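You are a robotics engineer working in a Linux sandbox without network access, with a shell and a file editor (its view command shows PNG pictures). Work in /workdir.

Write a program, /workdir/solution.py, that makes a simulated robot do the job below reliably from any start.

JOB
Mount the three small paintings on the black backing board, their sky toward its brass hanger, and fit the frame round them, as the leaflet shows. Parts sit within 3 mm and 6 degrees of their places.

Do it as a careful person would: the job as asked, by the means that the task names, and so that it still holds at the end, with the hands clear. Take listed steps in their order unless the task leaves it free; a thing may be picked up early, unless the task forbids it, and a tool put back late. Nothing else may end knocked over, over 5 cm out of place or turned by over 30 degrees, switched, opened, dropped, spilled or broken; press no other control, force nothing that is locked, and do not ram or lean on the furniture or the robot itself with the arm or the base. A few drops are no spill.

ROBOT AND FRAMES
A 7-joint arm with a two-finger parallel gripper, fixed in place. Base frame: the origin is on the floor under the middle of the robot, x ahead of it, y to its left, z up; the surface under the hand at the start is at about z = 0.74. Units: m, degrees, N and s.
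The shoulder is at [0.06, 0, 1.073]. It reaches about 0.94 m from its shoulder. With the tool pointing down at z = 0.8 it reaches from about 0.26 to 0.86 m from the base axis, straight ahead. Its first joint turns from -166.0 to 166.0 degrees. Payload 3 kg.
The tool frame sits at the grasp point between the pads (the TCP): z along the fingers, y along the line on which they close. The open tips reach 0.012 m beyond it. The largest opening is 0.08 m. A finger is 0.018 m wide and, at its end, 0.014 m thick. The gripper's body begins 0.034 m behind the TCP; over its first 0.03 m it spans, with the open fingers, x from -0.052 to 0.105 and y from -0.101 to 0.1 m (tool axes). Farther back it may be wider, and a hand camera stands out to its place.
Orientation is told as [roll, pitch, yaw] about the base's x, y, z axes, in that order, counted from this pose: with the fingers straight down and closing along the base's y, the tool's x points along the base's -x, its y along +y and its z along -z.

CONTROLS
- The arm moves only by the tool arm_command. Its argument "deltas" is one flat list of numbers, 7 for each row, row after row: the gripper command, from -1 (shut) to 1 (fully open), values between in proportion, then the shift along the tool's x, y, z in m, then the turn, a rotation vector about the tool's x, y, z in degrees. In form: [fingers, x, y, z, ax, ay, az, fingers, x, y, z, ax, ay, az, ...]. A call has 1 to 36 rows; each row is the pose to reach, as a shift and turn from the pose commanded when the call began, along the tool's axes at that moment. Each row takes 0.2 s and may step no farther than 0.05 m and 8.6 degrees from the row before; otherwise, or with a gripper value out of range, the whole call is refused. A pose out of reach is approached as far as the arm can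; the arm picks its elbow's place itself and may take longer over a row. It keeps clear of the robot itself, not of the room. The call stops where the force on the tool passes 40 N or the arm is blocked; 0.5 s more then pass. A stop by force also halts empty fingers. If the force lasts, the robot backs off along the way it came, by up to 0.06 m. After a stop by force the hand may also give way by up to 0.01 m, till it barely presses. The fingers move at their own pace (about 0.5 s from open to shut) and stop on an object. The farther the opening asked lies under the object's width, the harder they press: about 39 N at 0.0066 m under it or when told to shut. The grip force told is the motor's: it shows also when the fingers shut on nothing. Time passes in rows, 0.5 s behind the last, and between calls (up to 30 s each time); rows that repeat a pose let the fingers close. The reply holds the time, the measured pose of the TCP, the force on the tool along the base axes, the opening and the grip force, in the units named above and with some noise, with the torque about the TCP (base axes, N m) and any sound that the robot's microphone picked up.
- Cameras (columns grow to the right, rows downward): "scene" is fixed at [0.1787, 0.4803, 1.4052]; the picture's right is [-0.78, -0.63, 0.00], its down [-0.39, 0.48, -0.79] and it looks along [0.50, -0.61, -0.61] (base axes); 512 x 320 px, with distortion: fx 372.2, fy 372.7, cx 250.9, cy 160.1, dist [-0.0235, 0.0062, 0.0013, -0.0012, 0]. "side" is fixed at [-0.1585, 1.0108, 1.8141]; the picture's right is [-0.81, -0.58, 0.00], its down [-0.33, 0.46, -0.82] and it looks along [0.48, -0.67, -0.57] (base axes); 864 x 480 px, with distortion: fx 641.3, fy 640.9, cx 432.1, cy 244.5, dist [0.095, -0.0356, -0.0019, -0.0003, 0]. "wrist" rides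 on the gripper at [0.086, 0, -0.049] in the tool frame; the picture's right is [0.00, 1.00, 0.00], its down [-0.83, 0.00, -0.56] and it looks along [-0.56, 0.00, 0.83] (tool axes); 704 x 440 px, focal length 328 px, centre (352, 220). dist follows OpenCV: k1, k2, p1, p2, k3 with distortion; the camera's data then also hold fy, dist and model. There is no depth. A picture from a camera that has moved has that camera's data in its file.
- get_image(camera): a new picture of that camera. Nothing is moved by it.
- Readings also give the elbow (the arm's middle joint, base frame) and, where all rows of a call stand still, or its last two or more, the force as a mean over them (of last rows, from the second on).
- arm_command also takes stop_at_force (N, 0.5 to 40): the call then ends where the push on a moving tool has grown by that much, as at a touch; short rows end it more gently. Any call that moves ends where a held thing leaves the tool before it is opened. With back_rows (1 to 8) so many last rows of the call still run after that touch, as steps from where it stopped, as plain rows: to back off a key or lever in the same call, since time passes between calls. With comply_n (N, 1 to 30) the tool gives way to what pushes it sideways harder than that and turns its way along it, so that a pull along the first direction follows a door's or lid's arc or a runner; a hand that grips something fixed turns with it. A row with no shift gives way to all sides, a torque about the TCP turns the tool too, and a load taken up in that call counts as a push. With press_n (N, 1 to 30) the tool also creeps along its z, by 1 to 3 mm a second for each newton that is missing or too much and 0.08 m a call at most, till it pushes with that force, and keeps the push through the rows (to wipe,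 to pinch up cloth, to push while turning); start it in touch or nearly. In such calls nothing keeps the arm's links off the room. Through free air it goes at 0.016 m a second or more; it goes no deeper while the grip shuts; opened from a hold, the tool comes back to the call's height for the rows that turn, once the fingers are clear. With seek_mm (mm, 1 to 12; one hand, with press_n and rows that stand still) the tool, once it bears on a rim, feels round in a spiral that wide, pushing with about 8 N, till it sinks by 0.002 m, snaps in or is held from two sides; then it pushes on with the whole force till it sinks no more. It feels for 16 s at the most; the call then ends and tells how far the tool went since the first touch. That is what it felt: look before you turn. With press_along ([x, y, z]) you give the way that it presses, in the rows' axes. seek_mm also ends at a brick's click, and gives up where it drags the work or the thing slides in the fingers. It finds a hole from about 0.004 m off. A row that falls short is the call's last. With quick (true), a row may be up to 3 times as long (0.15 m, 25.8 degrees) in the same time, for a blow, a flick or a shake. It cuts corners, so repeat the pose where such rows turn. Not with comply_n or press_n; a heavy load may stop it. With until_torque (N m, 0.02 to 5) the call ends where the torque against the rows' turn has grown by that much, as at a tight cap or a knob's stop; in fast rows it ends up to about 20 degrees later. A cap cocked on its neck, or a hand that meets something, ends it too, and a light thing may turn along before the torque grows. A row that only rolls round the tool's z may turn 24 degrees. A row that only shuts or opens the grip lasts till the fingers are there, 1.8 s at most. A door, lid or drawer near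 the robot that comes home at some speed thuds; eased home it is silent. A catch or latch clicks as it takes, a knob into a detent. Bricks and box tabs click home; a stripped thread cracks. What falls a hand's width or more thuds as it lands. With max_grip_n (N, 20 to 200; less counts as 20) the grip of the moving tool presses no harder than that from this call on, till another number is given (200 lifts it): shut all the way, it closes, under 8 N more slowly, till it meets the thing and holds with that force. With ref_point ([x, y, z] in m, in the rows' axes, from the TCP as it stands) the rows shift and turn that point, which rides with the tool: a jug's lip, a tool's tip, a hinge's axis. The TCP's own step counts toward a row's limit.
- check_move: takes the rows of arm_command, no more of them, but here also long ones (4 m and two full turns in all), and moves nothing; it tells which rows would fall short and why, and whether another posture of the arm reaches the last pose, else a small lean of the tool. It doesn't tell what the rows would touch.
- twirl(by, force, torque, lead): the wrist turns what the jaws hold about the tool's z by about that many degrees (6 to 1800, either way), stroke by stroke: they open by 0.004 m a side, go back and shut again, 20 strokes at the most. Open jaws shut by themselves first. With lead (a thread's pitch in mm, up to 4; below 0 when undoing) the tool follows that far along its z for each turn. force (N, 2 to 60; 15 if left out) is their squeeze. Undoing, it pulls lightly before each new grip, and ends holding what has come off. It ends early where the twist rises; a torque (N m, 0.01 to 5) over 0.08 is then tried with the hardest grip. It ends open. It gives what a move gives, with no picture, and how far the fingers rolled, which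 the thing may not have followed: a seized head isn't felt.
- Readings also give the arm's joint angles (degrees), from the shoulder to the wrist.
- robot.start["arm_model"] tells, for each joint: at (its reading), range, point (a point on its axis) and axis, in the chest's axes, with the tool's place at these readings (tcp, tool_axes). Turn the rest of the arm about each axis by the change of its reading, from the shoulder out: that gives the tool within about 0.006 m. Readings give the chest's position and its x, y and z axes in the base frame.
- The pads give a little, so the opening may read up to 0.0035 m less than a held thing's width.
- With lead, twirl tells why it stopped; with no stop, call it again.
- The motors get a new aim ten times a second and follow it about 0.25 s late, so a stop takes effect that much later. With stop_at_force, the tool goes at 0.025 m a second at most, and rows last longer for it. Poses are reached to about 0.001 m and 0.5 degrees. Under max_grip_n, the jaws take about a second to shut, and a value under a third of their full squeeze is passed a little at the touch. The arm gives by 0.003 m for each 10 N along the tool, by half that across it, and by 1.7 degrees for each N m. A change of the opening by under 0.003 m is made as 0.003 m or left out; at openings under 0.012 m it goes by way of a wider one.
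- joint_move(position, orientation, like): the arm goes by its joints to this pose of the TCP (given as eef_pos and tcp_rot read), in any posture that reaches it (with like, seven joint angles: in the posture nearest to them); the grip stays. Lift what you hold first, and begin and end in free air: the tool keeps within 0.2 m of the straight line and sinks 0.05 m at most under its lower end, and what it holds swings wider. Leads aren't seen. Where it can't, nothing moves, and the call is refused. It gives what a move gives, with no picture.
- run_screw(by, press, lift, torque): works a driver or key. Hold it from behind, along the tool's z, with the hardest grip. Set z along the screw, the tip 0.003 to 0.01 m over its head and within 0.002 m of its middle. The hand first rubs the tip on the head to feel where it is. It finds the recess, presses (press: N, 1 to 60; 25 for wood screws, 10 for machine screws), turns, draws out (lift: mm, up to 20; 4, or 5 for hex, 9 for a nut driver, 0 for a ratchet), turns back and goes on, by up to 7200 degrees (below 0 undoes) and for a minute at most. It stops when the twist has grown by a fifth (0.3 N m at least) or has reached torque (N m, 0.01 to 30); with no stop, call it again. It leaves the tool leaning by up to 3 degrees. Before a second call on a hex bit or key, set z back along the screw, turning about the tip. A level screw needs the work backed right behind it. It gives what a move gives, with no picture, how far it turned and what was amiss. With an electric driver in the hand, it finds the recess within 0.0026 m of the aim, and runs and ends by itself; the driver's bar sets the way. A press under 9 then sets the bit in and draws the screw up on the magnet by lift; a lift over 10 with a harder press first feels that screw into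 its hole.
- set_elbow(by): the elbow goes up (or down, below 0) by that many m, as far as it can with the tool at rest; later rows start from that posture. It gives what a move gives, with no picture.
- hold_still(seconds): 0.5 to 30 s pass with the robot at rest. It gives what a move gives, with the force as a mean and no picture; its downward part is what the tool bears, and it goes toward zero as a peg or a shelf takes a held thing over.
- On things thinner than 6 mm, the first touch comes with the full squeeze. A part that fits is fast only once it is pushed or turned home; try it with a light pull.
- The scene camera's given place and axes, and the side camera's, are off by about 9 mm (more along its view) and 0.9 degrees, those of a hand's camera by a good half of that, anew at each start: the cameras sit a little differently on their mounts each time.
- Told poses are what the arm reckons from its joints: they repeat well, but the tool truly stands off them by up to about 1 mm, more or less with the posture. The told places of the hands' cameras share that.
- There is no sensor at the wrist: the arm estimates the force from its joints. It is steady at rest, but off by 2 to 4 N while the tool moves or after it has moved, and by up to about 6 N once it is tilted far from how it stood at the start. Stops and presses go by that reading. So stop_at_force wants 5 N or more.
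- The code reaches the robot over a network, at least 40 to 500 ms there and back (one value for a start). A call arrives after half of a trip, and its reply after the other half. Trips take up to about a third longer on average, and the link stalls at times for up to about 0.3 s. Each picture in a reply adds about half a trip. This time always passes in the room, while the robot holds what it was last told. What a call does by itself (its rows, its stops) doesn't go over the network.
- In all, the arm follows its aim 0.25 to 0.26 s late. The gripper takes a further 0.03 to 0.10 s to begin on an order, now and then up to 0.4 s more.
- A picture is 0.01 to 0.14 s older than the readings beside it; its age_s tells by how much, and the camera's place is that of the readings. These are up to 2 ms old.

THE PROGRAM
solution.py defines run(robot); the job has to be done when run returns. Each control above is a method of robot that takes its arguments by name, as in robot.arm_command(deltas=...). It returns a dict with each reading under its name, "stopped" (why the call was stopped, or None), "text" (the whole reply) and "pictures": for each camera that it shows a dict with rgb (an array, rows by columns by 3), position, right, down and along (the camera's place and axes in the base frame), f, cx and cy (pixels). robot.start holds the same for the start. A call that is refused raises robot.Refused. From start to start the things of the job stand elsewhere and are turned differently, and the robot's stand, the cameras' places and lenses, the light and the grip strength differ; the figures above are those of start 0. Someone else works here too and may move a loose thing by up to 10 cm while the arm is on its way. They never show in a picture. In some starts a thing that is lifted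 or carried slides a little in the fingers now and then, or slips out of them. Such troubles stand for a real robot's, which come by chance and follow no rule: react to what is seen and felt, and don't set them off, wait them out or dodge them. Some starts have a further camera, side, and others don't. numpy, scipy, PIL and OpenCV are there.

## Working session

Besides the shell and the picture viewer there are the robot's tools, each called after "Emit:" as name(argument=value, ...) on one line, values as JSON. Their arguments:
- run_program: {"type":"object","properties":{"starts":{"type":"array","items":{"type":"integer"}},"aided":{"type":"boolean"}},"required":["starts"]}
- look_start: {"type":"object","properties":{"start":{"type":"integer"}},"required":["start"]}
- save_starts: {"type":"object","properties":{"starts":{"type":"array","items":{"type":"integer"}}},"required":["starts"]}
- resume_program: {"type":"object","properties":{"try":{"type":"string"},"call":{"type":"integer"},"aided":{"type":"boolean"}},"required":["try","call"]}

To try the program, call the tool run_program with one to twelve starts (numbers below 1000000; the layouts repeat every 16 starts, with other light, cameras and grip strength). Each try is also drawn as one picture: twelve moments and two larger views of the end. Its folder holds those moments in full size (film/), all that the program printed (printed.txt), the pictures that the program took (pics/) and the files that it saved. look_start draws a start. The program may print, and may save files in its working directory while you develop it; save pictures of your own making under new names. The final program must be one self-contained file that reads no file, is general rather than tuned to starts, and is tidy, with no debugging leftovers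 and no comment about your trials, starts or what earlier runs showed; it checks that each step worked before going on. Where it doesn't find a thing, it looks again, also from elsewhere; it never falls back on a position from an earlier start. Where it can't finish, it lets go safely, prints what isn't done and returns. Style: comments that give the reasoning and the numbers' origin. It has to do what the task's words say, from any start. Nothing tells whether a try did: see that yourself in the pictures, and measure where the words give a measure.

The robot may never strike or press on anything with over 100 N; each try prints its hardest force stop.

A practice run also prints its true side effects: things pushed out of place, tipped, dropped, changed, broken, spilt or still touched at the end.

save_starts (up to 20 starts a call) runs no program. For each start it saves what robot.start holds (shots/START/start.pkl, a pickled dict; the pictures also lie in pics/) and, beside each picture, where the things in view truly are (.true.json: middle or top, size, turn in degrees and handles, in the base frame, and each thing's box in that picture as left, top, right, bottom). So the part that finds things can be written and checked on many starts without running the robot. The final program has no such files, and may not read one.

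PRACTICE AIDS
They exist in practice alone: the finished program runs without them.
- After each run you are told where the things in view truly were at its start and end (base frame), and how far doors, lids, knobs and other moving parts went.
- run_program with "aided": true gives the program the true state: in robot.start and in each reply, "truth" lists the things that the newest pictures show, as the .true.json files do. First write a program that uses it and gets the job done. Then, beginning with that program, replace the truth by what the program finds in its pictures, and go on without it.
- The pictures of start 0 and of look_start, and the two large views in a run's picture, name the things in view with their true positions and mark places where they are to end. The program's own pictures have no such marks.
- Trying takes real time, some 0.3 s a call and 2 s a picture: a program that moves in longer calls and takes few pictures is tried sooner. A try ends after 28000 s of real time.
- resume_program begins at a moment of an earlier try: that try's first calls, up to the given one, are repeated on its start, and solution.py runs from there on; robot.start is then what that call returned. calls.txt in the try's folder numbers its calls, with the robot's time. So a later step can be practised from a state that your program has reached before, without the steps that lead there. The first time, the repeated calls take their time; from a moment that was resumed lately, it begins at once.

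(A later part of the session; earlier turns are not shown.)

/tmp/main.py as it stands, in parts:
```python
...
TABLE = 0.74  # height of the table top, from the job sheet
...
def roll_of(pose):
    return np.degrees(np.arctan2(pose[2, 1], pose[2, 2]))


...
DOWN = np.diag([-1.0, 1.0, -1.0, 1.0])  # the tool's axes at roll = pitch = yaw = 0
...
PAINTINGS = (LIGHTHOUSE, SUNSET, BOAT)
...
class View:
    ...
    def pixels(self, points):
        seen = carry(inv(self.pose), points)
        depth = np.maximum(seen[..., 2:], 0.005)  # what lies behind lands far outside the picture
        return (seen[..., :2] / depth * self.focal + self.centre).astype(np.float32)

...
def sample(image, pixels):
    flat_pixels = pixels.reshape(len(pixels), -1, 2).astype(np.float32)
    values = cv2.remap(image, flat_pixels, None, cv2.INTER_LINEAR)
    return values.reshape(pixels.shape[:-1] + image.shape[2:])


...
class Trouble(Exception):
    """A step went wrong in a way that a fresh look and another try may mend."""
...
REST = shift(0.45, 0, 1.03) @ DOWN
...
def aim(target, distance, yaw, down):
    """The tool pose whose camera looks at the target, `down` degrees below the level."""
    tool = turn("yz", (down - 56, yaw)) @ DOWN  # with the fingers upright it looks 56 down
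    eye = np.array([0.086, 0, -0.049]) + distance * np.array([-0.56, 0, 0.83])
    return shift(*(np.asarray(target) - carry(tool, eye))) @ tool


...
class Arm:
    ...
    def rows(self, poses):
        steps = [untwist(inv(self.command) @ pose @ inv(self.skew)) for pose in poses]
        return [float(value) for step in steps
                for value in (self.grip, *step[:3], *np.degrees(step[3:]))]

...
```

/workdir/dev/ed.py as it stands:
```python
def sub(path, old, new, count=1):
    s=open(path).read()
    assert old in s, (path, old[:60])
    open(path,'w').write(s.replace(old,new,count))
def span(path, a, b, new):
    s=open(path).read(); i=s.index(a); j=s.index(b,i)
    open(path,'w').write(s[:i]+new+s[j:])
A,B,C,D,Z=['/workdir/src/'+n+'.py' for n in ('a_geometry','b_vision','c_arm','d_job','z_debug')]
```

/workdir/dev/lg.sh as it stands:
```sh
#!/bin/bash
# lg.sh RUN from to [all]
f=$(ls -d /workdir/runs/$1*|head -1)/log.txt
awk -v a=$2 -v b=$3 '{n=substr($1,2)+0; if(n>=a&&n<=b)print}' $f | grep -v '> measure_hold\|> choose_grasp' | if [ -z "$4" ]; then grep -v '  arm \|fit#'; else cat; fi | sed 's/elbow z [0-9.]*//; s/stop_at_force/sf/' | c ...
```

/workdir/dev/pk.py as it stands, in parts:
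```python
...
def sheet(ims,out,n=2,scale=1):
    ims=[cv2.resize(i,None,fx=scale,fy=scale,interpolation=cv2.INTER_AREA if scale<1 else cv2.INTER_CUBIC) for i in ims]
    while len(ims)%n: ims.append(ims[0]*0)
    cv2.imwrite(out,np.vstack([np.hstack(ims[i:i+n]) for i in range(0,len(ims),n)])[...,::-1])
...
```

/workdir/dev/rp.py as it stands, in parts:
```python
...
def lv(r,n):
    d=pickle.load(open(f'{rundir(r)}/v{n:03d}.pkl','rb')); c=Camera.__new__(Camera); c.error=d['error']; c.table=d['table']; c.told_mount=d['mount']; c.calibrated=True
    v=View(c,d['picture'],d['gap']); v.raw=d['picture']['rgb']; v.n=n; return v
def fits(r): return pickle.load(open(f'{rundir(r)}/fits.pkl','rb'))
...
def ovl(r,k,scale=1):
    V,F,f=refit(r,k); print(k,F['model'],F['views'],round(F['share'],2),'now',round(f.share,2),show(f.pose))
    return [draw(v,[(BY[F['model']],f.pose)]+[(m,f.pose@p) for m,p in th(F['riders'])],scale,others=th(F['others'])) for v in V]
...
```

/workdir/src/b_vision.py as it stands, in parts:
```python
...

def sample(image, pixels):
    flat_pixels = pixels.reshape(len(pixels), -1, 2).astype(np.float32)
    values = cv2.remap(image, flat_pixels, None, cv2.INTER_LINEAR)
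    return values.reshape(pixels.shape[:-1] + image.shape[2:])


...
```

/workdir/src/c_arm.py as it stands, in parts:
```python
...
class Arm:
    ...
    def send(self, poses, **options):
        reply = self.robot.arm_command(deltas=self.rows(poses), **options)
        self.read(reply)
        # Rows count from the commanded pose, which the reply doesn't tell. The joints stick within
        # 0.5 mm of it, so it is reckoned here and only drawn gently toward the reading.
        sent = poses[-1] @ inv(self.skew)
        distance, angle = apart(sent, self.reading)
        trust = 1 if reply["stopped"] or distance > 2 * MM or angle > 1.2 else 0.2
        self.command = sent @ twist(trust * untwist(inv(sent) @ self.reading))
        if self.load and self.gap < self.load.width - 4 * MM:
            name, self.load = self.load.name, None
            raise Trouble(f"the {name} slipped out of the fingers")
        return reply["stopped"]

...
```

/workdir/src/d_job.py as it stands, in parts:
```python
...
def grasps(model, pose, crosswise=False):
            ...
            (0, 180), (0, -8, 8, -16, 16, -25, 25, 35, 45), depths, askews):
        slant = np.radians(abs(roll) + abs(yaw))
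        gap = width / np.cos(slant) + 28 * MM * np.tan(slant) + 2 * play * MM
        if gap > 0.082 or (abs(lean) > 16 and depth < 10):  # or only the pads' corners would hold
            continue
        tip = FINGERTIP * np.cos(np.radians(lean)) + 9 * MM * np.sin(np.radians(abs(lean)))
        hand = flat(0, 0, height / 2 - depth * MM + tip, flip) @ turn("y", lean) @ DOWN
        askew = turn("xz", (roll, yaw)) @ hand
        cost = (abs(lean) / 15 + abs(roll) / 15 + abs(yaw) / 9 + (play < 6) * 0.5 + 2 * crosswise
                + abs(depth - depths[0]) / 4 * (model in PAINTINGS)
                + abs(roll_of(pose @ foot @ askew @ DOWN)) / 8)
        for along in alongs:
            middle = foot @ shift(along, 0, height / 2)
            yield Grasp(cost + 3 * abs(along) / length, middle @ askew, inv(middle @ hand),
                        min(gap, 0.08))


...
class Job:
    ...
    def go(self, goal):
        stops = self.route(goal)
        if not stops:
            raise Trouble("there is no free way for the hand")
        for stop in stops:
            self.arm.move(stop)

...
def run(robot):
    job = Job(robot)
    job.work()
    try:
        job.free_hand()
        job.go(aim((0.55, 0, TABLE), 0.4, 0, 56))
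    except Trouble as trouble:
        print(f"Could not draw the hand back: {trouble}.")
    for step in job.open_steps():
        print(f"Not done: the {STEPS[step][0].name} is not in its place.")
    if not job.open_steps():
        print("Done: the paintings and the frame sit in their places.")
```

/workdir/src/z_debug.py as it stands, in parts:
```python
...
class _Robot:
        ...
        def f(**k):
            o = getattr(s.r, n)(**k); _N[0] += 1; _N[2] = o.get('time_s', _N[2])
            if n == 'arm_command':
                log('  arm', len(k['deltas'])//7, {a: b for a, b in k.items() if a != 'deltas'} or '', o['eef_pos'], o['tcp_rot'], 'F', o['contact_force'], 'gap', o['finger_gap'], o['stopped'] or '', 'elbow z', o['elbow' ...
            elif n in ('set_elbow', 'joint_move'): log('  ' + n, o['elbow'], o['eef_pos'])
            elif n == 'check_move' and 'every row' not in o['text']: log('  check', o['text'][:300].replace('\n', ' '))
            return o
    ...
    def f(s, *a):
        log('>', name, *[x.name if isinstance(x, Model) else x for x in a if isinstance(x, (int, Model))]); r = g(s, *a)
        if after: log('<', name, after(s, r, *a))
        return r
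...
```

Emit:
run_program(starts=[63,64,65,66,67,69,70,71,72,73,76,77])

```text
start 63: the program ran to its end; ended at 661 s after 319 calls; force stops 0; side effects: none; picture: runs/030_start63/film.png
truly, at the start (base frame, m): backing board middle [0.61, -0.08, 0.749], turned -90.0 degrees; lighthouse painting middle [0.502, -0.376, 0.754], turned 3.0 degrees; sunset painting middle [0.713, 0.236, 0.754], turned -96.0 degrees; sailing boat painting middle [0.623, 0.235, 0.754], turned 93.0 degrees; long frame moulding middle [0.624, 0.125, 0.759], turned 0.0 degrees; long frame moulding middle [0.621, -0.292, 0.759], turned 2.0 degrees; short frame moulding middle [0.592, -0.496, 0.75], turned 177.0 degrees; short frame moulding middle [0.52, 0.273, 0.759], turned 172.0 degrees; moulding parts board middle [0.628, -0.357, 0.749], turned -88.0 degrees
truly, at the end (base frame, m): backing board middle [0.61, -0.079, 0.749], turned -90.0 degrees; lighthouse painting middle [0.599, -0.004, 0.757], turned -89.0 degrees; sunset painting middle [0.599, -0.08, 0.757], turned -89.0 degrees; sailing boat painting middle [0.6, -0.156, 0.757], turned -90.0 degrees; long frame moulding middle [0.64, -0.079, 0.762], turned 91.0 degrees; long frame moulding middle [0.558, -0.08, 0.762], turned -89.0 degrees; short frame moulding middle [0.6, -0.207, 0.762], turned 1.0 degrees; short frame moulding middle [0.598, 0.047, 0.762], turned -179.0 degrees; painting parts board middle [0.629, 0.19, 0.749], turned -90.0 degrees
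[122] Setback: the sailing boat painting slipped out of the fingers.
[319] Done: the paintings and the frame sit in their places.
[319] time 661 cpu 50

start 64: the program ran to its end; ended at 370 s after 228 calls; force stops 0; side effects: none; picture: runs/030_start64/film.png
truly, at the start (base frame, m): backing board middle [0.61, -0.13, 0.749], turned -90.0 degrees; lighthouse painting middle [0.544, -0.489, 0.754], turned -50.0 degrees; sunset painting middle [0.725, 0.195, 0.754], turned -96.0 degrees; sailing boat painting middle [0.612, 0.172, 0.754], turned 142.0 degrees; long frame moulding middle [0.635, 0.085, 0.759], turned 0.0 degrees; long frame moulding middle [0.635, -0.345, 0.759], turned 0.0 degrees; short frame moulding middle [0.69, -0.455, 0.759], turned 0.0 degrees; short frame moulding middle [0.517, 0.168, 0.759], turned 121.0 degrees; painting parts board middle [0.64, 0.15, 0.749], turned -90.0 degrees
truly, at the end (base frame, m): backing board middle [0.611, -0.131, 0.749], turned -90.0 degrees; lighthouse painting middle [0.6, -0.056, 0.757], turned -90.0 degrees; sunset painting middle [0.601, -0.131, 0.757], turned -90.0 degrees; sailing boat painting middle [0.6, -0.207, 0.757], turned -90.0 degrees; long frame moulding middle [0.559, -0.131, 0.762], turned -90.0 degrees; long frame moulding middle [0.641, -0.131, 0.762], turned 90.0 degrees; short frame moulding middle [0.601, -0.258, 0.762], turned 0.0 degrees; short frame moulding middle [0.6, -0.004, 0.762], turned -180.0 degrees; painting parts board middle [0.64, 0.15, 0.749], turned -90.0 degrees
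[228] Done: the paintings and the frame sit in their places.
[228] time 370 cpu 22

start 65: the program ran to its end; ended at 425 s after 236 calls; force stops 0; side effects: none; picture: runs/030_start65/film.png
truly, at the start (base frame, m): backing board middle [0.601, -0.144, 0.749], turned -90.0 degrees; lighthouse painting middle [0.588, -0.428, 0.754], turned -120.0 degrees; sunset painting middle [0.725, 0.195, 0.754], turned -96.0 degrees; sailing boat painting middle [0.522, 0.234, 0.754], turned 153.0 degrees; long frame moulding middle [0.497, 0.064, 0.759], turned 168.0 degrees; long frame moulding middle [0.635, -0.345, 0.759], turned 0.0 degrees; short frame moulding middle [0.69, -0.455, 0.759], turned 0.0 degrees; short frame moulding middle [0.485, 0.16, 0.759], turned -1.0 degrees; moulding parts board middle [0.64, -0.41, 0.749], turned -90.0 degrees
truly, at the end (base frame, m): backing board middle [0.601, -0.144, 0.749], turned -90.0 degrees; lighthouse painting middle [0.589, -0.068, 0.757], turned -89.0 degrees; sunset painting middle [0.59, -0.144, 0.757], turned -89.0 degrees; sailing boat painting middle [0.59, -0.22, 0.757], turned -90.0 degrees; long frame moulding middle [0.632, -0.144, 0.762], turned 90.0 degrees; long frame moulding middle [0.549, -0.145, 0.762], turned -90.0 degrees; short frame moulding middle [0.591, -0.271, 0.762], turned 1.0 degrees; short frame moulding middle [0.59, -0.017, 0.762], turned -179.0 degrees; painting parts board middle [0.64, 0.15, 0.749], turned -90.0 degrees
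[109] Setback: the long moulding has been moved.
[236] Done: the paintings and the frame sit in their places.
[236] time 425 cpu 22

start 66: the program ran to its end; ended at 397 s after 232 calls; force stops 0; side effects: none; picture: runs/030_start66/film.png
truly, at the start (base frame, m): backing board middle [0.61, -0.03, 0.749], turned -90.0 degrees; lighthouse painting middle [0.531, -0.341, 0.754], turned 153.0 degrees; sunset painting middle [0.704, 0.29, 0.754], turned -93.0 degrees; sailing boat painting middle [0.596, 0.239, 0.754], turned -164.0 degrees; long frame moulding middle [0.501, 0.146, 0.759], turned 0.0 degrees; long frame moulding middle [0.635, -0.245, 0.759], turned 0.0 degrees; short frame moulding middle [0.69, -0.355, 0.759], turned 0.0 degrees; short frame moulding middle [0.521, 0.32, 0.759], turned 31.0 degrees; moulding parts board middle [0.64, -0.31, 0.749], turned -90.0 degrees; painting parts board middle [0.621, 0.24, 0.749], turned -87.0 degrees
truly, at the end (base frame, m): backing board middle [0.611, -0.029, 0.749], turned -90.0 degrees; lighthouse painting middle [0.6, 0.047, 0.757], turned -90.0 degrees; sunset painting middle [0.6, -0.029, 0.757], turned -90.0 degrees; sailing boat painting middle [0.599, -0.105, 0.757], turned -90.0 degrees; long frame moulding middle [0.559, -0.029, 0.762], turned -90.0 degrees; long frame moulding middle [0.641, -0.029, 0.762], turned 90.0 degrees; short frame moulding middle [0.601, -0.156, 0.762], turned 0.0 degrees; short frame moulding middle [0.6, 0.098, 0.762], turned -180.0 degrees; painting parts board middle [0.621, 0.24, 0.749], turned -87.0 degrees
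[232] Done: the paintings and the frame sit in their places.
[232] time 397 cpu 36

start 67: the program ran to its end; ended at 463 s after 270 calls; force stops 0; side effects: none; picture: runs/030_start67/film.png
truly, at the start (base frame, m): backing board middle [0.71, -0.08, 0.749], turned -90.0 degrees; lighthouse painting middle [0.625, -0.415, 0.754], turned 25.0 degrees; sunset painting middle [0.825, 0.245, 0.754], turned -96.0 degrees; sailing boat painting middle [0.704, 0.3, 0.754], turned 62.0 degrees; long frame moulding middle [0.735, 0.135, 0.759], turned 0.0 degrees; long frame moulding middle [0.735, -0.295, 0.759], turned 0.0 degrees; short frame moulding middle [0.79, -0.405, 0.759], turned 0.0 degrees; short frame moulding middle [0.648, 0.174, 0.759], turned 177.0 degrees
truly, at the end (base frame, m): backing board middle [0.71, -0.081, 0.749], turned -90.0 degrees; lighthouse painting middle [0.7, -0.005, 0.757], turned -90.0 degrees; sunset painting middle [0.7, -0.081, 0.757], turned -90.0 degrees; sailing boat painting middle [0.699, -0.157, 0.757], turned -90.0 degrees; long frame moulding middle [0.658, -0.081, 0.762], turned -90.0 degrees; long frame moulding middle [0.74, -0.081, 0.762], turned 90.0 degrees; short frame moulding middle [0.699, -0.208, 0.762], turned 0.0 degrees; short frame moulding middle [0.699, 0.046, 0.762], turned 180.0 degrees
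[31] Setback: the lighthouse painting slipped out of the fingers.
[114] Setback: the sailing boat painting slipped out of the fingers.
[270] Done: the paintings and the frame sit in their places.
[270] time 463 cpu 48

start 69: the program ran to its end; ended at 579 s after 333 calls; force stops 0; side effects: none; picture: runs/030_start69/film.png
truly, at the start (base frame, m): backing board middle [0.71, -0.18, 0.749], turned -90.0 degrees; lighthouse painting middle [0.67, -0.493, 0.754], turned 81.0 degrees; sunset painting middle [0.811, 0.136, 0.754], turned -98.0 degrees; sailing boat painting middle [0.598, 0.088, 0.754], turned 165.0 degrees; long frame moulding middle [0.717, 0.029, 0.759], turned -2.0 degrees; long frame moulding middle [0.735, -0.395, 0.759], turned 0.0 degrees; short frame moulding middle [0.79, -0.505, 0.759], turned 0.0 degrees; short frame moulding middle [0.63, 0.187, 0.759], turned -144.0 degrees; painting parts board middle [0.724, 0.094, 0.749], turned -92.0 degrees
truly, at the end (base frame, m): backing board middle [0.707, -0.18, 0.749], turned -91.0 degrees; lighthouse painting middle [0.697, -0.104, 0.757], turned -91.0 degrees; sunset painting middle [0.696, -0.18, 0.757], turned -91.0 degrees; sailing boat painting middle [0.695, -0.256, 0.757], turned -91.0 degrees; long frame moulding middle [0.737, -0.181, 0.762], turned 89.0 degrees; long frame moulding middle [0.655, -0.179, 0.762], turned -91.0 degrees; short frame moulding middle [0.699, -0.053, 0.762], turned 179.0 degrees; short frame moulding middle [0.694, -0.307, 0.762], turned -1.0 degrees; painting parts board middle [0.725, 0.081, 0.749], turned -92.0 degrees
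[24] Setback: the lighthouse painting has been moved.
[199] Setback: the short moulding slipped out of the fingers.
[333] Done: the paintings and the frame sit in their places.
[333] time 579 cpu 54

start 70: the program ran to its end; ended at 423 s after 243 calls; force stops 0; side effects: none; picture: runs/030_start70/film.png
truly, at the start (base frame, m): backing board middle [0.66, -0.13, 0.749], turned -90.0 degrees; lighthouse painting middle [0.591, -0.522, 0.753], turned -153.0 degrees; sunset painting middle [0.758, 0.181, 0.754], turned -97.0 degrees; sailing boat painting middle [0.668, 0.183, 0.754], turned 92.0 degrees; long frame moulding middle [0.666, 0.073, 0.759], turned -1.0 degrees; long frame moulding middle [0.678, -0.334, 0.759], turned 2.0 degrees; short frame moulding middle [0.737, -0.442, 0.759], turned 2.0 degrees; short frame moulding middle [0.575, 0.245, 0.759], turned 75.0 degrees
truly, at the end (base frame, m): backing board middle [0.663, -0.13, 0.749], turned -91.0 degrees; lighthouse painting middle [0.652, -0.054, 0.757], turned -91.0 degrees; sunset painting middle [0.652, -0.13, 0.757], turned -91.0 degrees; sailing boat painting middle [0.652, -0.205, 0.757], turned -91.0 degrees; long frame moulding middle [0.611, -0.13, 0.762], turned -91.0 degrees; long frame moulding middle [0.693, -0.13, 0.762], turned 89.0 degrees; short frame moulding middle [0.651, -0.257, 0.762], turned -1.0 degrees; short frame moulding middle [0.653, -0.003, 0.762], turned 179.0 degrees; painting parts board middle [0.672, 0.137, 0.749], turned -91.0 degrees
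[52] Setback: the sunset painting has been moved.
[243] Done: the paintings and the frame sit in their places.
[243] time 423 cpu 51

start 71: the program ran to its end; ended at 406 s after 245 calls; force stops 0; side effects: none; picture: runs/030_start71/film.png
truly, at the start (base frame, m): backing board middle [0.61, 0.17, 0.749], turned -90.0 degrees; lighthouse painting middle [0.584, -0.219, 0.754], turned -176.0 degrees; sunset painting middle [0.714, 0.487, 0.754], turned -93.0 degrees; sailing boat painting middle [0.624, 0.483, 0.754], turned 96.0 degrees; long frame moulding middle [0.628, 0.373, 0.759], turned 3.0 degrees; long frame moulding middle [0.635, -0.045, 0.759], turned 0.0 degrees; short frame moulding middle [0.69, -0.155, 0.759], turned 0.0 degrees; short frame moulding middle [0.535, 0.555, 0.757], turned 46.0 degrees; painting parts board middle [0.631, 0.438, 0.749], turned -87.0 degrees; triptych leaflet middle [0.895, 0.143, 0.873], turned -89.0 degrees
truly, at the end (base frame, m): backing board middle [0.611, 0.17, 0.749], turned -90.0 degrees; lighthouse painting middle [0.6, 0.246, 0.757], turned -90.0 degrees; sunset painting middle [0.6, 0.17, 0.757], turned -90.0 degrees; sailing boat painting middle [0.601, 0.093, 0.757], turned -90.0 degrees; long frame moulding middle [0.641, 0.17, 0.762], turned 90.0 degrees; long frame moulding middle [0.559, 0.169, 0.762], turned -90.0 degrees; short frame moulding middle [0.601, 0.042, 0.762], turned 0.0 degrees; short frame moulding middle [0.599, 0.297, 0.762], turned -180.0 degrees; moulding parts board middle [0.64, -0.111, 0.749], turned -90.0 degrees
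[245] Done: the paintings and the frame sit in their places.
[245] time 406 cpu 39

start 72: the program ran to its end; ended at 400 s after 243 calls; force stops 0; side effects: none; picture: runs/030_start72/film.png
truly, at the start (base frame, m): backing board middle [0.71, -0.18, 0.749], turned -90.0 degrees; lighthouse painting middle [0.677, -0.508, 0.754], turned -9.0 degrees; sunset painting middle [0.825, 0.145, 0.754], turned -96.0 degrees; sailing boat painting middle [0.708, 0.207, 0.754], turned 144.0 degrees; long frame moulding middle [0.735, 0.035, 0.759], turned 0.0 degrees; long frame moulding middle [0.735, -0.395, 0.759], turned 0.0 degrees; short frame moulding middle [0.79, -0.505, 0.759], turned 0.0 degrees; short frame moulding middle [0.586, 0.12, 0.758], turned 36.0 degrees
truly, at the end (base frame, m): backing board middle [0.71, -0.18, 0.749], turned -90.0 degrees; lighthouse painting middle [0.699, -0.104, 0.757], turned -90.0 degrees; sunset painting middle [0.699, -0.18, 0.757], turned -90.0 degrees; sailing boat painting middle [0.7, -0.257, 0.757], turned -90.0 degrees; long frame moulding middle [0.658, -0.181, 0.762], turned -90.0 degrees; long frame moulding middle [0.74, -0.18, 0.762], turned 90.0 degrees; short frame moulding middle [0.699, -0.308, 0.762], turned 0.0 degrees; short frame moulding middle [0.699, -0.053, 0.762], turned -179.0 degrees; painting parts board middle [0.74, 0.1, 0.749], turned -90.0 degrees
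[243] Done: the paintings and the frame sit in their places.
[243] time 400 cpu 41

start 73: the program ran to its end; ended at 481 s after 239 calls; force stops 0; side effects: none; picture: runs/030_start73/film.png
truly, at the start (base frame, m): backing board middle [0.6, -0.031, 0.749], turned 87.0 degrees; lighthouse painting middle [0.574, -0.401, 0.754], turned -9.0 degrees; sunset painting middle [0.757, 0.294, 0.754], turned -97.0 degrees; sailing boat painting middle [0.667, 0.296, 0.754], turned 92.0 degrees; long frame moulding middle [0.665, 0.186, 0.759], turned -1.0 degrees; long frame moulding middle [0.685, -0.245, 0.759], turned 0.0 degrees; short frame moulding middle [0.656, -0.318, 0.759], turned -177.0 degrees; short frame moulding middle [0.6, 0.331, 0.759], turned 89.0 degrees; moulding parts board middle [0.69, -0.31, 0.749], turned -90.0 degrees
truly, at the end (base frame, m): backing board middle [0.6, -0.032, 0.749], turned 87.0 degrees; lighthouse painting middle [0.608, -0.108, 0.757], turned 87.0 degrees; sunset painting middle [0.611, -0.033, 0.757], turned 87.0 degrees; sailing boat painting middle [0.615, 0.044, 0.757], turned 87.0 degrees; long frame moulding middle [0.57, -0.03, 0.762], turned -93.0 degrees; long frame moulding middle [0.652, -0.034, 0.762], turned 87.0 degrees; short frame moulding middle [0.605, -0.159, 0.762], turned -2.0 degrees; short frame moulding middle [0.618, 0.095, 0.762], turned 177.0 degrees
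[24] Setback: the lighthouse painting has been moved.
[239] Done: the paintings and the frame sit in their places.
[239] time 481 cpu 43

start 76: the program ran to its end; ended at 690 s after 339 calls; force stops 0; side effects: none; picture: runs/030_start76/film.png
truly, at the start (base frame, m): backing board middle [0.66, -0.08, 0.749], turned -90.0 degrees; lighthouse painting middle [0.599, -0.35, 0.754], turned -173.0 degrees; sunset painting middle [0.768, 0.239, 0.754], turned -99.0 degrees; sailing boat painting middle [0.652, 0.277, 0.754], turned 118.0 degrees; long frame moulding middle [0.673, 0.133, 0.759], turned -3.0 degrees; long frame moulding middle [0.682, -0.291, 0.759], turned -5.0 degrees; short frame moulding middle [0.727, -0.405, 0.759], turned -5.0 degrees; short frame moulding middle [0.57, 0.279, 0.759], turned 82.0 degrees; painting parts board middle [0.681, 0.198, 0.749], turned -93.0 degrees
truly, at the end (base frame, m): backing board middle [0.661, -0.08, 0.749], turned -90.0 degrees; lighthouse painting middle [0.651, -0.004, 0.757], turned -90.0 degrees; sunset painting middle [0.65, -0.08, 0.757], turned -90.0 degrees; sailing boat painting middle [0.65, -0.157, 0.757], turned -90.0 degrees; long frame moulding middle [0.691, -0.081, 0.762], turned 90.0 degrees; long frame moulding middle [0.609, -0.081, 0.762], turned -90.0 degrees; short frame moulding middle [0.65, -0.207, 0.762], turned 0.0 degrees; short frame moulding middle [0.65, 0.047, 0.762], turned -180.0 degrees; painting parts board middle [0.681, 0.198, 0.749], turned -93.0 degrees
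[27] Setback: the fingers met something beside the lighthouse painting.
[51] Setback: the lighthouse painting slipped out of the fingers.
[77] Setback: the lighthouse painting slipped out of the fingers.
[103] Setback: the lighthouse painting can't be made out in the fingers.
[128] Setback: the lighthouse painting slipped out of the fingers.
[339] Done: the paintings and the frame sit in their places.
[339] time 690 cpu 79

start 77: the program ran to its end; ended at 491 s after 272 calls; force stops 0; side effects: none; picture: runs/030_start77/film.png
truly, at the start (base frame, m): backing board middle [0.601, 0.157, 0.749], turned -93.0 degrees; lighthouse painting middle [0.565, -0.147, 0.754], turned 163.0 degrees; sunset painting middle [0.725, 0.495, 0.754], turned -96.0 degrees; sailing boat painting middle [0.612, 0.482, 0.754], turned 105.0 degrees; long frame moulding middle [0.484, 0.389, 0.759], turned 179.0 degrees; long frame moulding middle [0.635, -0.045, 0.759], turned 0.0 degrees; short frame moulding middle [0.69, -0.155, 0.759], turned 0.0 degrees; short frame moulding middle [0.54, 0.49, 0.759], turned -90.0 degrees; moulding parts board middle [0.64, -0.11, 0.749], turned -90.0 degrees
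truly, at the end (base frame, m): backing board middle [0.602, 0.158, 0.749], turned -92.0 degrees; lighthouse painting middle [0.594, 0.235, 0.757], turned -92.0 degrees; sunset painting middle [0.591, 0.159, 0.757], turned -92.0 degrees; sailing boat painting middle [0.588, 0.082, 0.757], turned -92.0 degrees; long frame moulding middle [0.55, 0.16, 0.762], turned -92.0 degrees; long frame moulding middle [0.632, 0.157, 0.762], turned 88.0 degrees; short frame moulding middle [0.587, 0.032, 0.762], turned -2.0 degrees; short frame moulding middle [0.595, 0.286, 0.762], turned 178.0 degrees; moulding parts board middle [0.64, -0.111, 0.749], turned -90.0 degrees
[272] Done: the paintings and the frame sit in their places.
[272] time 491 cpu 48
```

```bash
cd /workdir; W=165 dev/lg.sh 030_start76 14 160 all | grep -v 'fit#\|> inspect\|> do_step\|> survey\|> examine\|> take' | awk '!/arm/ || /sf/ || /gap 0.0[0-7]/' | sed 's/j3 .*//' | head -90
```

```text
[16 t45] < survey lighth(596.3,-350.2,754.3) y-173.5 t5.3; sunset(767.6,236.8,746.5) y-98.2 t1.5; sailin(651.3,274.6,748.9) y118.4 t1.1; long m(679.9,-291.8,747.3) y
[21 t63] < examine (598.2,-351.3,746.0) y-172.9 t0.1 roll 0
[22 t63] < choose_grasp cost 0.4 [ 8.   0.  15.5] [  0.   0. 180.] gap 0.0620
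[25 t69]   arm 2  [0.5904, -0.3526, 0.8117] [0.1, 0.0, 7.3] F [0.3, -0.4, -0.1] gap 0.0621   
[26 t70]   arm 3  [0.5898, -0.3521, 0.7836] [0.1, 0.0, 7.3] F [0.4, -1.1, 0.3] gap 0.0621   
[27 t72]   arm 8 {'sf': 8} [0.5897, -0.3523, 0.7834] [0.4, -0.1, 7.3] F [0.4, -0.8, 0.4] gap 0.0621 stopped in row 3: the force on the tool changed by as much as was
[27 t72] PRINT Setback: the fingers met something beside the lighthouse painting.
[28 t73]   arm 2  [0.5898, -0.3523, 0.7834] [0.3, -0.1, 7.3] F [0.2, -0.7, 0.5] gap 0.0659   
[29 t75]   arm 4  [0.5899, -0.3516, 0.8327] [-0.1, 0.0, 7.3] F [-0.3, 0.1, -0.4] gap 0.0659   
[34 t82] < inspect [] board (648.2,-81.0,740.1) y-90.2 t0.0
[38 t92] < survey lighth(596.3,-350.8,750.9) y-173.6 t2.5; sunset(768.5,237.4,745.3) y-98.8 t0.8; sailin(653.3,276.9,744.4) y118.4 t1.6; long m(652.7,-302.7,746.9) y
[43 t108] < examine (598.4,-351.4,746.0) y-173.4 t0.2 roll 0
[44 t108] < choose_grasp cost 3.1 [ 0.   0.  18.5] [ -0.  -0. -90.] gap 0.0800
[49 t122]   arm 8 {'sf': 8} [0.5991, -0.3507, 0.7642] [-0.3, 0.2, 96.8] F [0.8, -0.9, 0.2] gap 0.08   
[50 t123]   arm 2  [0.5992, -0.3509, 0.7643] [0.1, 0.1, 97.0] F [0.8, -0.4, -0.8] gap 0.0694   
[51 t125]   arm 5  [0.5991, -0.3509, 0.8081] [0.0, 0.2, 97.0] F [-0.4, 0.1, -1.5] gap 0.0115 stopped in row 5: the held thing left the tool; the commanded pose is no
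[51 t125] PRINT Setback: the lighthouse painting slipped out of the fingers.
[52 t126]   arm 2  [0.5992, -0.3508, 0.8081] [0.0, 0.2, 97.0] F [-0.3, 0.0, -1.7] gap 0.016   
[53 t128]   arm 4  [0.5987, -0.351, 0.8578] [0.0, 0.2, 97.0] F [0.5, -1.4, -0.7] gap 0.016   
[58 t138] < inspect [] board (648.2,-80.9,740.3) y-90.2 t0.0
[62 t148] < survey lighth(598.0,-350.3,748.2) y-172.7 t1.8; sunset(766.6,237.0,748.8) y-97.4 t3.4; sailin(651.7,275.2,747.7) y118.4 t1.4; long m(652.3,-303.4,746.8) 
[67 t164] < examine (597.9,-350.6,745.9) y-172.9 t0.1 roll 0
[68 t164] < choose_grasp cost 3.1 [ 0.   0.  18.5] [ -0.  -0. -90.] gap 0.0800
[73 t178]   arm 8 {'sf': 8} [0.5986, -0.3497, 0.764] [-0.4, -0.3, 97.4] F [0.3, -0.1, 1.5] gap 0.08   
[74 t179]   arm 2  [0.5986, -0.3499, 0.7641] [-0.4, -0.2, 97.4] F [0.3, -0.2, 1.5] gap 0.0694   
[75 t181]   arm 5  [0.5989, -0.35, 0.8081] [-0.4, -0.3, 97.4] F [0.4, -0.9, -1.5] gap 0.0694   
[76 t181] < measure_hold [ 0.7 -0.9 18.4] [ -0.    0.4 -89.9] part (598.9,-351.1,789.9) y-172.6 t0.5
[76 t181] > mount 0
[77 t187]   arm 22  [0.6473, -0.0039, 0.8088] [-0.3, -0.1, 179.9] F [1.4, 0.5, 0.5] gap 0.0179 stopped in row 22: the held thing left the tool; the commanded pose is
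[77 t187] PRINT Setback: the lighthouse painting slipped out of the fingers.
[78 t188]   arm 2  [0.6474, -0.0039, 0.8087] [-0.3, -0.1, 180.0] F [2.0, 0.2, -0.3] gap 0.0221   
[79 t190]   arm 4  [0.6475, -0.0038, 0.8587] [-0.3, -0.1, 180.0] F [-0.9, -1.3, 0.0] gap 0.0221   
[85 t204] < inspect [] board (648.1,-81.1,740.2) y-90.2 t0.0
[89 t214] < survey lighth(638.0,-30.3,756.2) y-71.5 t12.4; sunset(767.8,237.1,746.3) y-99.0 t0.3; sailin(651.6,275.4,748.1) y118.6 t1.8; long m(652.5,-303.6,746.2) y
[94 t229] < examine (637.8,-30.1,756.0) y-71.9 t11.8 roll 11
[95 t229] < choose_grasp cost 1.6 [ 8.   0.7 15.5] [ -0.    8.8 179.8] gap 0.0650
[98 t237]   arm 2  [0.6342, -0.0391, 0.8224] [-5.4, 4.1, 108.1] F [1.0, 0.2, 0.4] gap 0.065   
[99 t239]   arm 3  [0.6375, -0.0382, 0.7932] [-5.3, 3.4, 108.6] F [-0.3, 0.4, 1.2] gap 0.065   
[100 t241]   arm 8 {'sf': 8} [0.6391, -0.0369, 0.7714] [-5.3, 3.4, 108.6] F [-0.3, 0.1, 0.9] gap 0.065   
[101 t243]   arm 2  [0.6391, -0.037, 0.7714] [-5.3, 3.4, 108.6] F [-0.1, 0.1, 0.9] gap 0.0499   
[102 t244]   arm 4  [0.6389, -0.0371, 0.8098] [-5.3, 3.4, 108.6] F [1.1, -1.2, -0.7] gap 0.0499   
[103 t244] PRINT Setback: the lighthouse painting can't be made out in the fingers.
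[104 t248]   arm 3  [0.6391, -0.0371, 0.8116] [-5.3, 3.4, 108.6] F [0.3, -1.1, -1.2] gap 0.0499   
[104 t248] > set_aside
[105 t248] > lay_down
[111 t267] < inspect [] board (648.4,-81.0,740.4) y-90.3 t0.0
[115 t276] < survey lighth(547.1,-1.2,741.6) y-104.5 t0.5; sunset(768.5,237.3,745.1) y-98.7 t0.9; sailin(653.0,277.0,744.0) y118.8 t2.0; long m(652.5,-302.8,747.4) y
[120 t295] < examine (547.3,-0.7,739.2) y-104.6 t0.7 roll 0
[121 t295] < choose_grasp cost 0.5 [ 8.   0.  15.5] [  0.   0. 180.] gap 0.0620
[124 t302]   arm 2  [0.5449, -0.0086, 0.8047] [-0.3, -0.6, 75.5] F [0.9, -0.4, 0.0] gap 0.0621   
[125 t303]   arm 3  [0.5456, -0.0084, 0.7765] [0.2, -0.7, 75.6] F [1.3, -0.8, 0.6] gap 0.0621   
[126 t306]   arm 8 {'sf': 8} [0.5458, -0.0084, 0.7545] [0.2, -0.7, 75.5] F [0.9, -0.5, 1.1] gap 0.0621   
[127 t307]   arm 2  [0.5458, -0.0086, 0.7547] [0.2, -0.7, 75.4] F [0.1, -0.5, 1.2] gap 0.0496   
[128 t309]   arm 5  [0.5457, -0.0092, 0.8051] [0.2, -0.6, 75.4] F [0.5, -1.1, -1.1] gap 0.001 stopped in row 5: the held thing left the tool; the commanded pose is n
[128 t309] PRINT Setback: the lighthouse painting slipped out of the fingers.
[129 t310]   arm 2  [0.5456, -0.0092, 0.805] [0.2, -0.6, 75.4] F [0.4, -1.0, -1.2] gap 0.0038   
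[130 t312]   arm 4  [0.5451, -0.0095, 0.8545] [0.2, -0.6, 75.4] F [1.1, -0.6, -0.7] gap 0.0038   
[135 t321] < inspect [] board (648.5,-80.9,740.4) y-90.3 t0.0
[139 t331] < survey lighth(550.7,-15.4,739.8) y-111.8 t1.1; sunset(766.1,236.7,749.4) y-97.4 t3.1; sailin(651.6,274.9,748.3) y118.0 t1.0; long m(652.2,-303.7,746.7) 
[144 t346] < examine (550.7,-15.0,740.3) y-111.9 t0.2 roll -0
[145 t346] < choose_grasp cost 0.5 [ 8.   0.  15.5] [  0.   0. 180.] gap 0.0620
[148 t353]   arm 2  [0.5475, -0.0218, 0.8064] [0.2, 0.0, 68.2] F [1.2, -0.1, 1.1] gap 0.0621   
[149 t354]   arm 3  [0.5481, -0.0219, 0.777] [0.3, -0.5, 68.1] F [0.7, -1.3, 0.8] gap 0.0621   
[150 t357]   arm 8 {'sf': 8} [0.5486, -0.0221, 0.7552] [0.3, -0.5, 68.1] F [1.2, -0.6, 1.5] gap 0.0621   
[151 t358]   arm 2  [0.5486, -0.0221, 0.7554] [0.3, -0.5, 68.1] F [1.3, -0.4, 1.4] gap 0.0496   
[152 t360]   arm 5  [0.5486, -0.0217, 0.8052] [0.3, -0.5, 68.1] F [0.9, 0.5, -1.1] gap 0.0496   
[153 t360] < measure_hold [ 7.4 -0.8 15.5] [ 0.1  0.1 -0.1] part (551.4,-15.1,789.6) y-111.8 t0.4
[153 t360] > mount 0
[154 t363]   arm 8  [0.649, -0.0119, 0.8061] [0.1, -0.2, 89.3] F [0.0, -0.8, -0.2] gap 0.0496   
[155 t363] < measure_hold [ 7.2 -0.8 15.4] [-0.   0.2  0. ] part (649.0,-5.0,790.8) y-90.7 t0.1
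[156 t365]   arm 4  [0.6491, -0.012, 0.7771] [0.1, -0.2, 89.8] F [0.5, -1.6, -0.3] gap 0.0496   
[157 t365] < measure_hold [ 7.2 -0.8 15.4] [-0.   0.3  0. ] part (649.0,-5.0,761.5) y-90.3 t0.1
[158 t367]   arm 3  [0.6491, -0.0121, 0.7754] [0.1, -0.2, 89.8] F [0.0, -1.1, 0.2] gap 0.0496   
[159 t370]   arm 9 {'sf': 8} [0.6497, -0.0121, 0.7643] [0.2, -0.4, 89.9] F [-3.0, -0.4, 5.5] gap 0.0496   
[160 t370] < measure_hold [ 7.3 -0.8 15.4] [0.  0.2 0.1] part (649.5,-5.0,749.0) y-90.1 t0.3
```

```bash
cd /workdir && export PYTHONPATH=$PYTHONPATH:dev && ls runs/030_start76/v0[2-9]* runs/030_start76/v1[0-3]* | xargs -n1 basename | tr '\n' ' '
```

```text
v021.pkl v024.pkl v032.pkl v034.pkl v036.pkl v038.pkl v041.pkl v043.pkl v046.pkl v056.pkl v058.pkl v060.pkl v062.pkl v065.pkl v067.pkl v070.pkl v076.pkl v083.pkl v085.pkl v087.pkl v089.pkl v092.pkl v094.pkl v097.pkl v103.pkl v109.pkl v111.pkl v113.pkl v115.pkl v118.pkl v120.pkl v123.pkl v133.pkl v135.pkl v137.pkl v139.pkl 
```

```bash
cd /workdir && export PYTHONPATH=$PYTHONPATH:dev && W=165 dev/lg.sh 030_start76 103 103 all; python - <<'EOF'
from rp import *
F=fits('030_start76'); ks=[k for k,f in enumerate(F) if f['call']==103]
ims=[lv('030_start76',n).raw for n in (21,24,97)]+ovl('030_start76',ks[0])+ovl('030_start76',ks[-1])+[lv('030_start76',109).raw]
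sheet(ims,'/tmp/a.png',3,.9)
EOF
```

```text
[103 t244]     fit#566 lighth [103] 0.59 39 (638.6,-31.2,794.1) y-71.6 t7.2 d [1.1 1.1 0.2] [ 0.6 -0.7 -0.1]
[103 t244]     fit#665 lighth [103] 0.55 36 (638.7,-31.3,794.1) y-71.7 t7.3 d [0.4 0.1 0.4] [ 0.2 -0.  -0.1]
[103 t244] PRINT Setback: the lighthouse painting can't be made out in the fingers.
566 lighthouse painting [103] 0.59 now 0.59 (638.6,-31.2,794.1) yaw -71.6 tilt 7.2
665 lighthouse painting [103] 0.55 now 0.55 (638.7,-31.3,794.1) yaw -71.7 tilt 7.3
```

View /tmp/a.png

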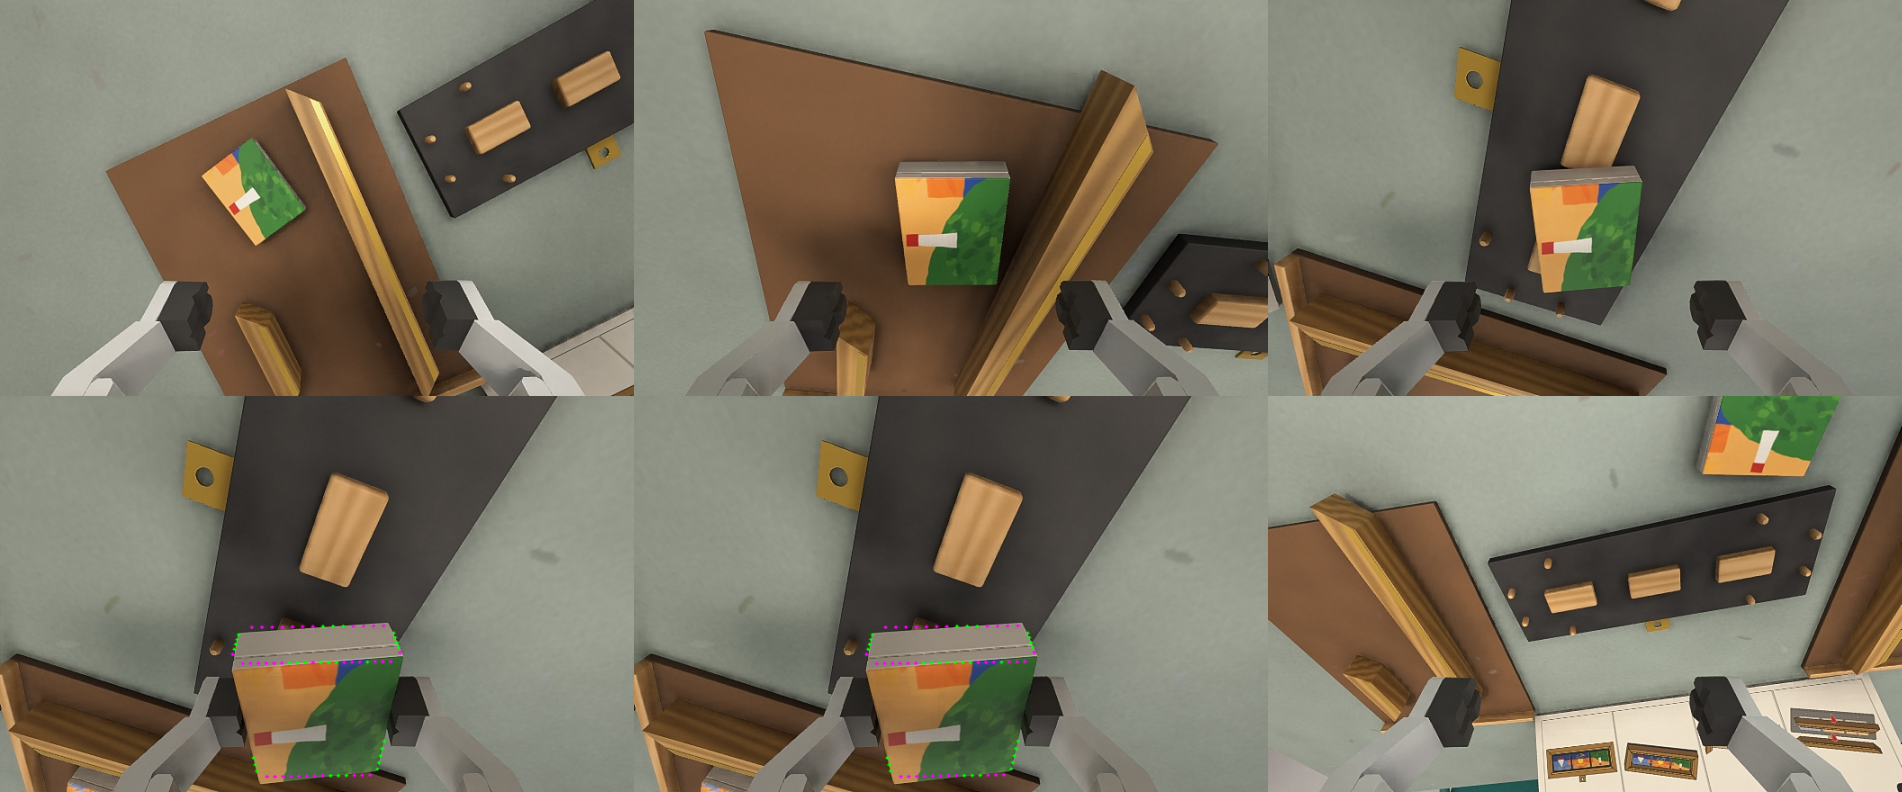

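```bash
cd /workdir && export PYTHONPATH=$PYTHONPATH:dev && python - <<'EOF'
from ed import *
sub(D,'''        cost = (abs(lean) / 15 + abs(roll) / 15 + abs(yaw) / 9 + (play < 6) * 0.5 + 2 * crosswise
                + abs(depth - depths[0]) / 4 * (model in PAINTINGS)
                + abs(roll_of(pose @ foot @ askew @ DOWN)) / 8)
''','''        cost = (abs(lean) / 15 + abs(roll) / 15 + abs(yaw) / 9 + (play < 6) * 0.5 + 2 * crosswise
                + abs(roll_of(pose @ foot @ askew @ DOWN)) / 8)
        if model in PAINTINGS:  # its low sides want all of the pads, and may stay rolled in them
            cost += abs(depth - depths[0]) / 4 + abs(roll) / 4
''')
sub(C,'''        reply = self.robot.arm_command(deltas=self.rows(poses), **options)
''','''        try:
            reply = self.robot.arm_command(deltas=self.rows(poses), **options)
        except self.robot.Refused as refusal:
            raise Trouble(f"a move was refused ({refusal})") from refusal
''')
sub(B,'''def sample(image, pixels):
''','''def sample(image, pixels):
    if not len(pixels):
        return np.zeros(pixels.shape[:-1] + image.shape[2:])
''')
sub(D,"job.go(aim((0.55, 0, TABLE), 0.4, 0, 56))","job.go(REST)")
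EOF
awk 'length>100{print FILENAME":"FNR": "$0}' src/[a-y]_*.py; python -m pyflakes --version 2>&1 | head -1
```

```text
src/b_vision.py:316:         poses.append(guess @ flat(along, 0, -carry(rolled, model.corners)[:, 2].min(), yaw) @ rolled)
src/c_arm.py:148:         """Go by the joints to the rest posture. The hand swings wide, so it has to be in the open."""
src/d_job.py:239:         """A wide view to either side of the board, where the trays stand; others after a setback."""
src/d_job.py:260:         patches = [(x, y)] + [(px, y + dy) for dy in (-0.2, -0.45, 0.2, 0.45) for px in (0.45, 0.72)]
src/d_job.py:339:             cost += 3 * sum(np.less(apart(tool, other), (8 * MM, 12)).all() for other in self.failed)
src/d_job.py:354:             heapq.heapreplace(queue, (np.inf if judged else cost + drawbacks(grasp), i, grasp, True))
src/d_job.py:407:         hold = twist(untwist(self.hold @ inv(self.grasp.hold)) * (1, 0, 1, 0, 1, 0)) @ self.grasp.hold
src/d_job.py:418:             slides = itertools.product((0, -4, 4, -10, 10, -17, 17), (0, 4), (0, -5, 5, -11, 11, -18, 18))
src/d_job.py:419:             rival = max((fit_from(view.tool @ shift(x * MM, 0, z * MM) @ turn("y", swing) @ hold, 5 * MM)
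src/d_job.py:452:                 np.arange(0.4, 0.71, 0.03), np.arange(-0.51, 0.52, 0.03), range(0, 360, 30), grounds):
src/d_job.py:542:             (score, guess), = search(self.wide, TRAY.pattern, (0.4, 0.9, *y_range), TABLE, cell=6 * MM)
src/d_job.py:589:         return (edge @ shift(0, stance.height / 2 + 6 * MM, 6 * MM + stance.width / 2) @ turn("x", -90)
python3.13: No module named pyflakes
```

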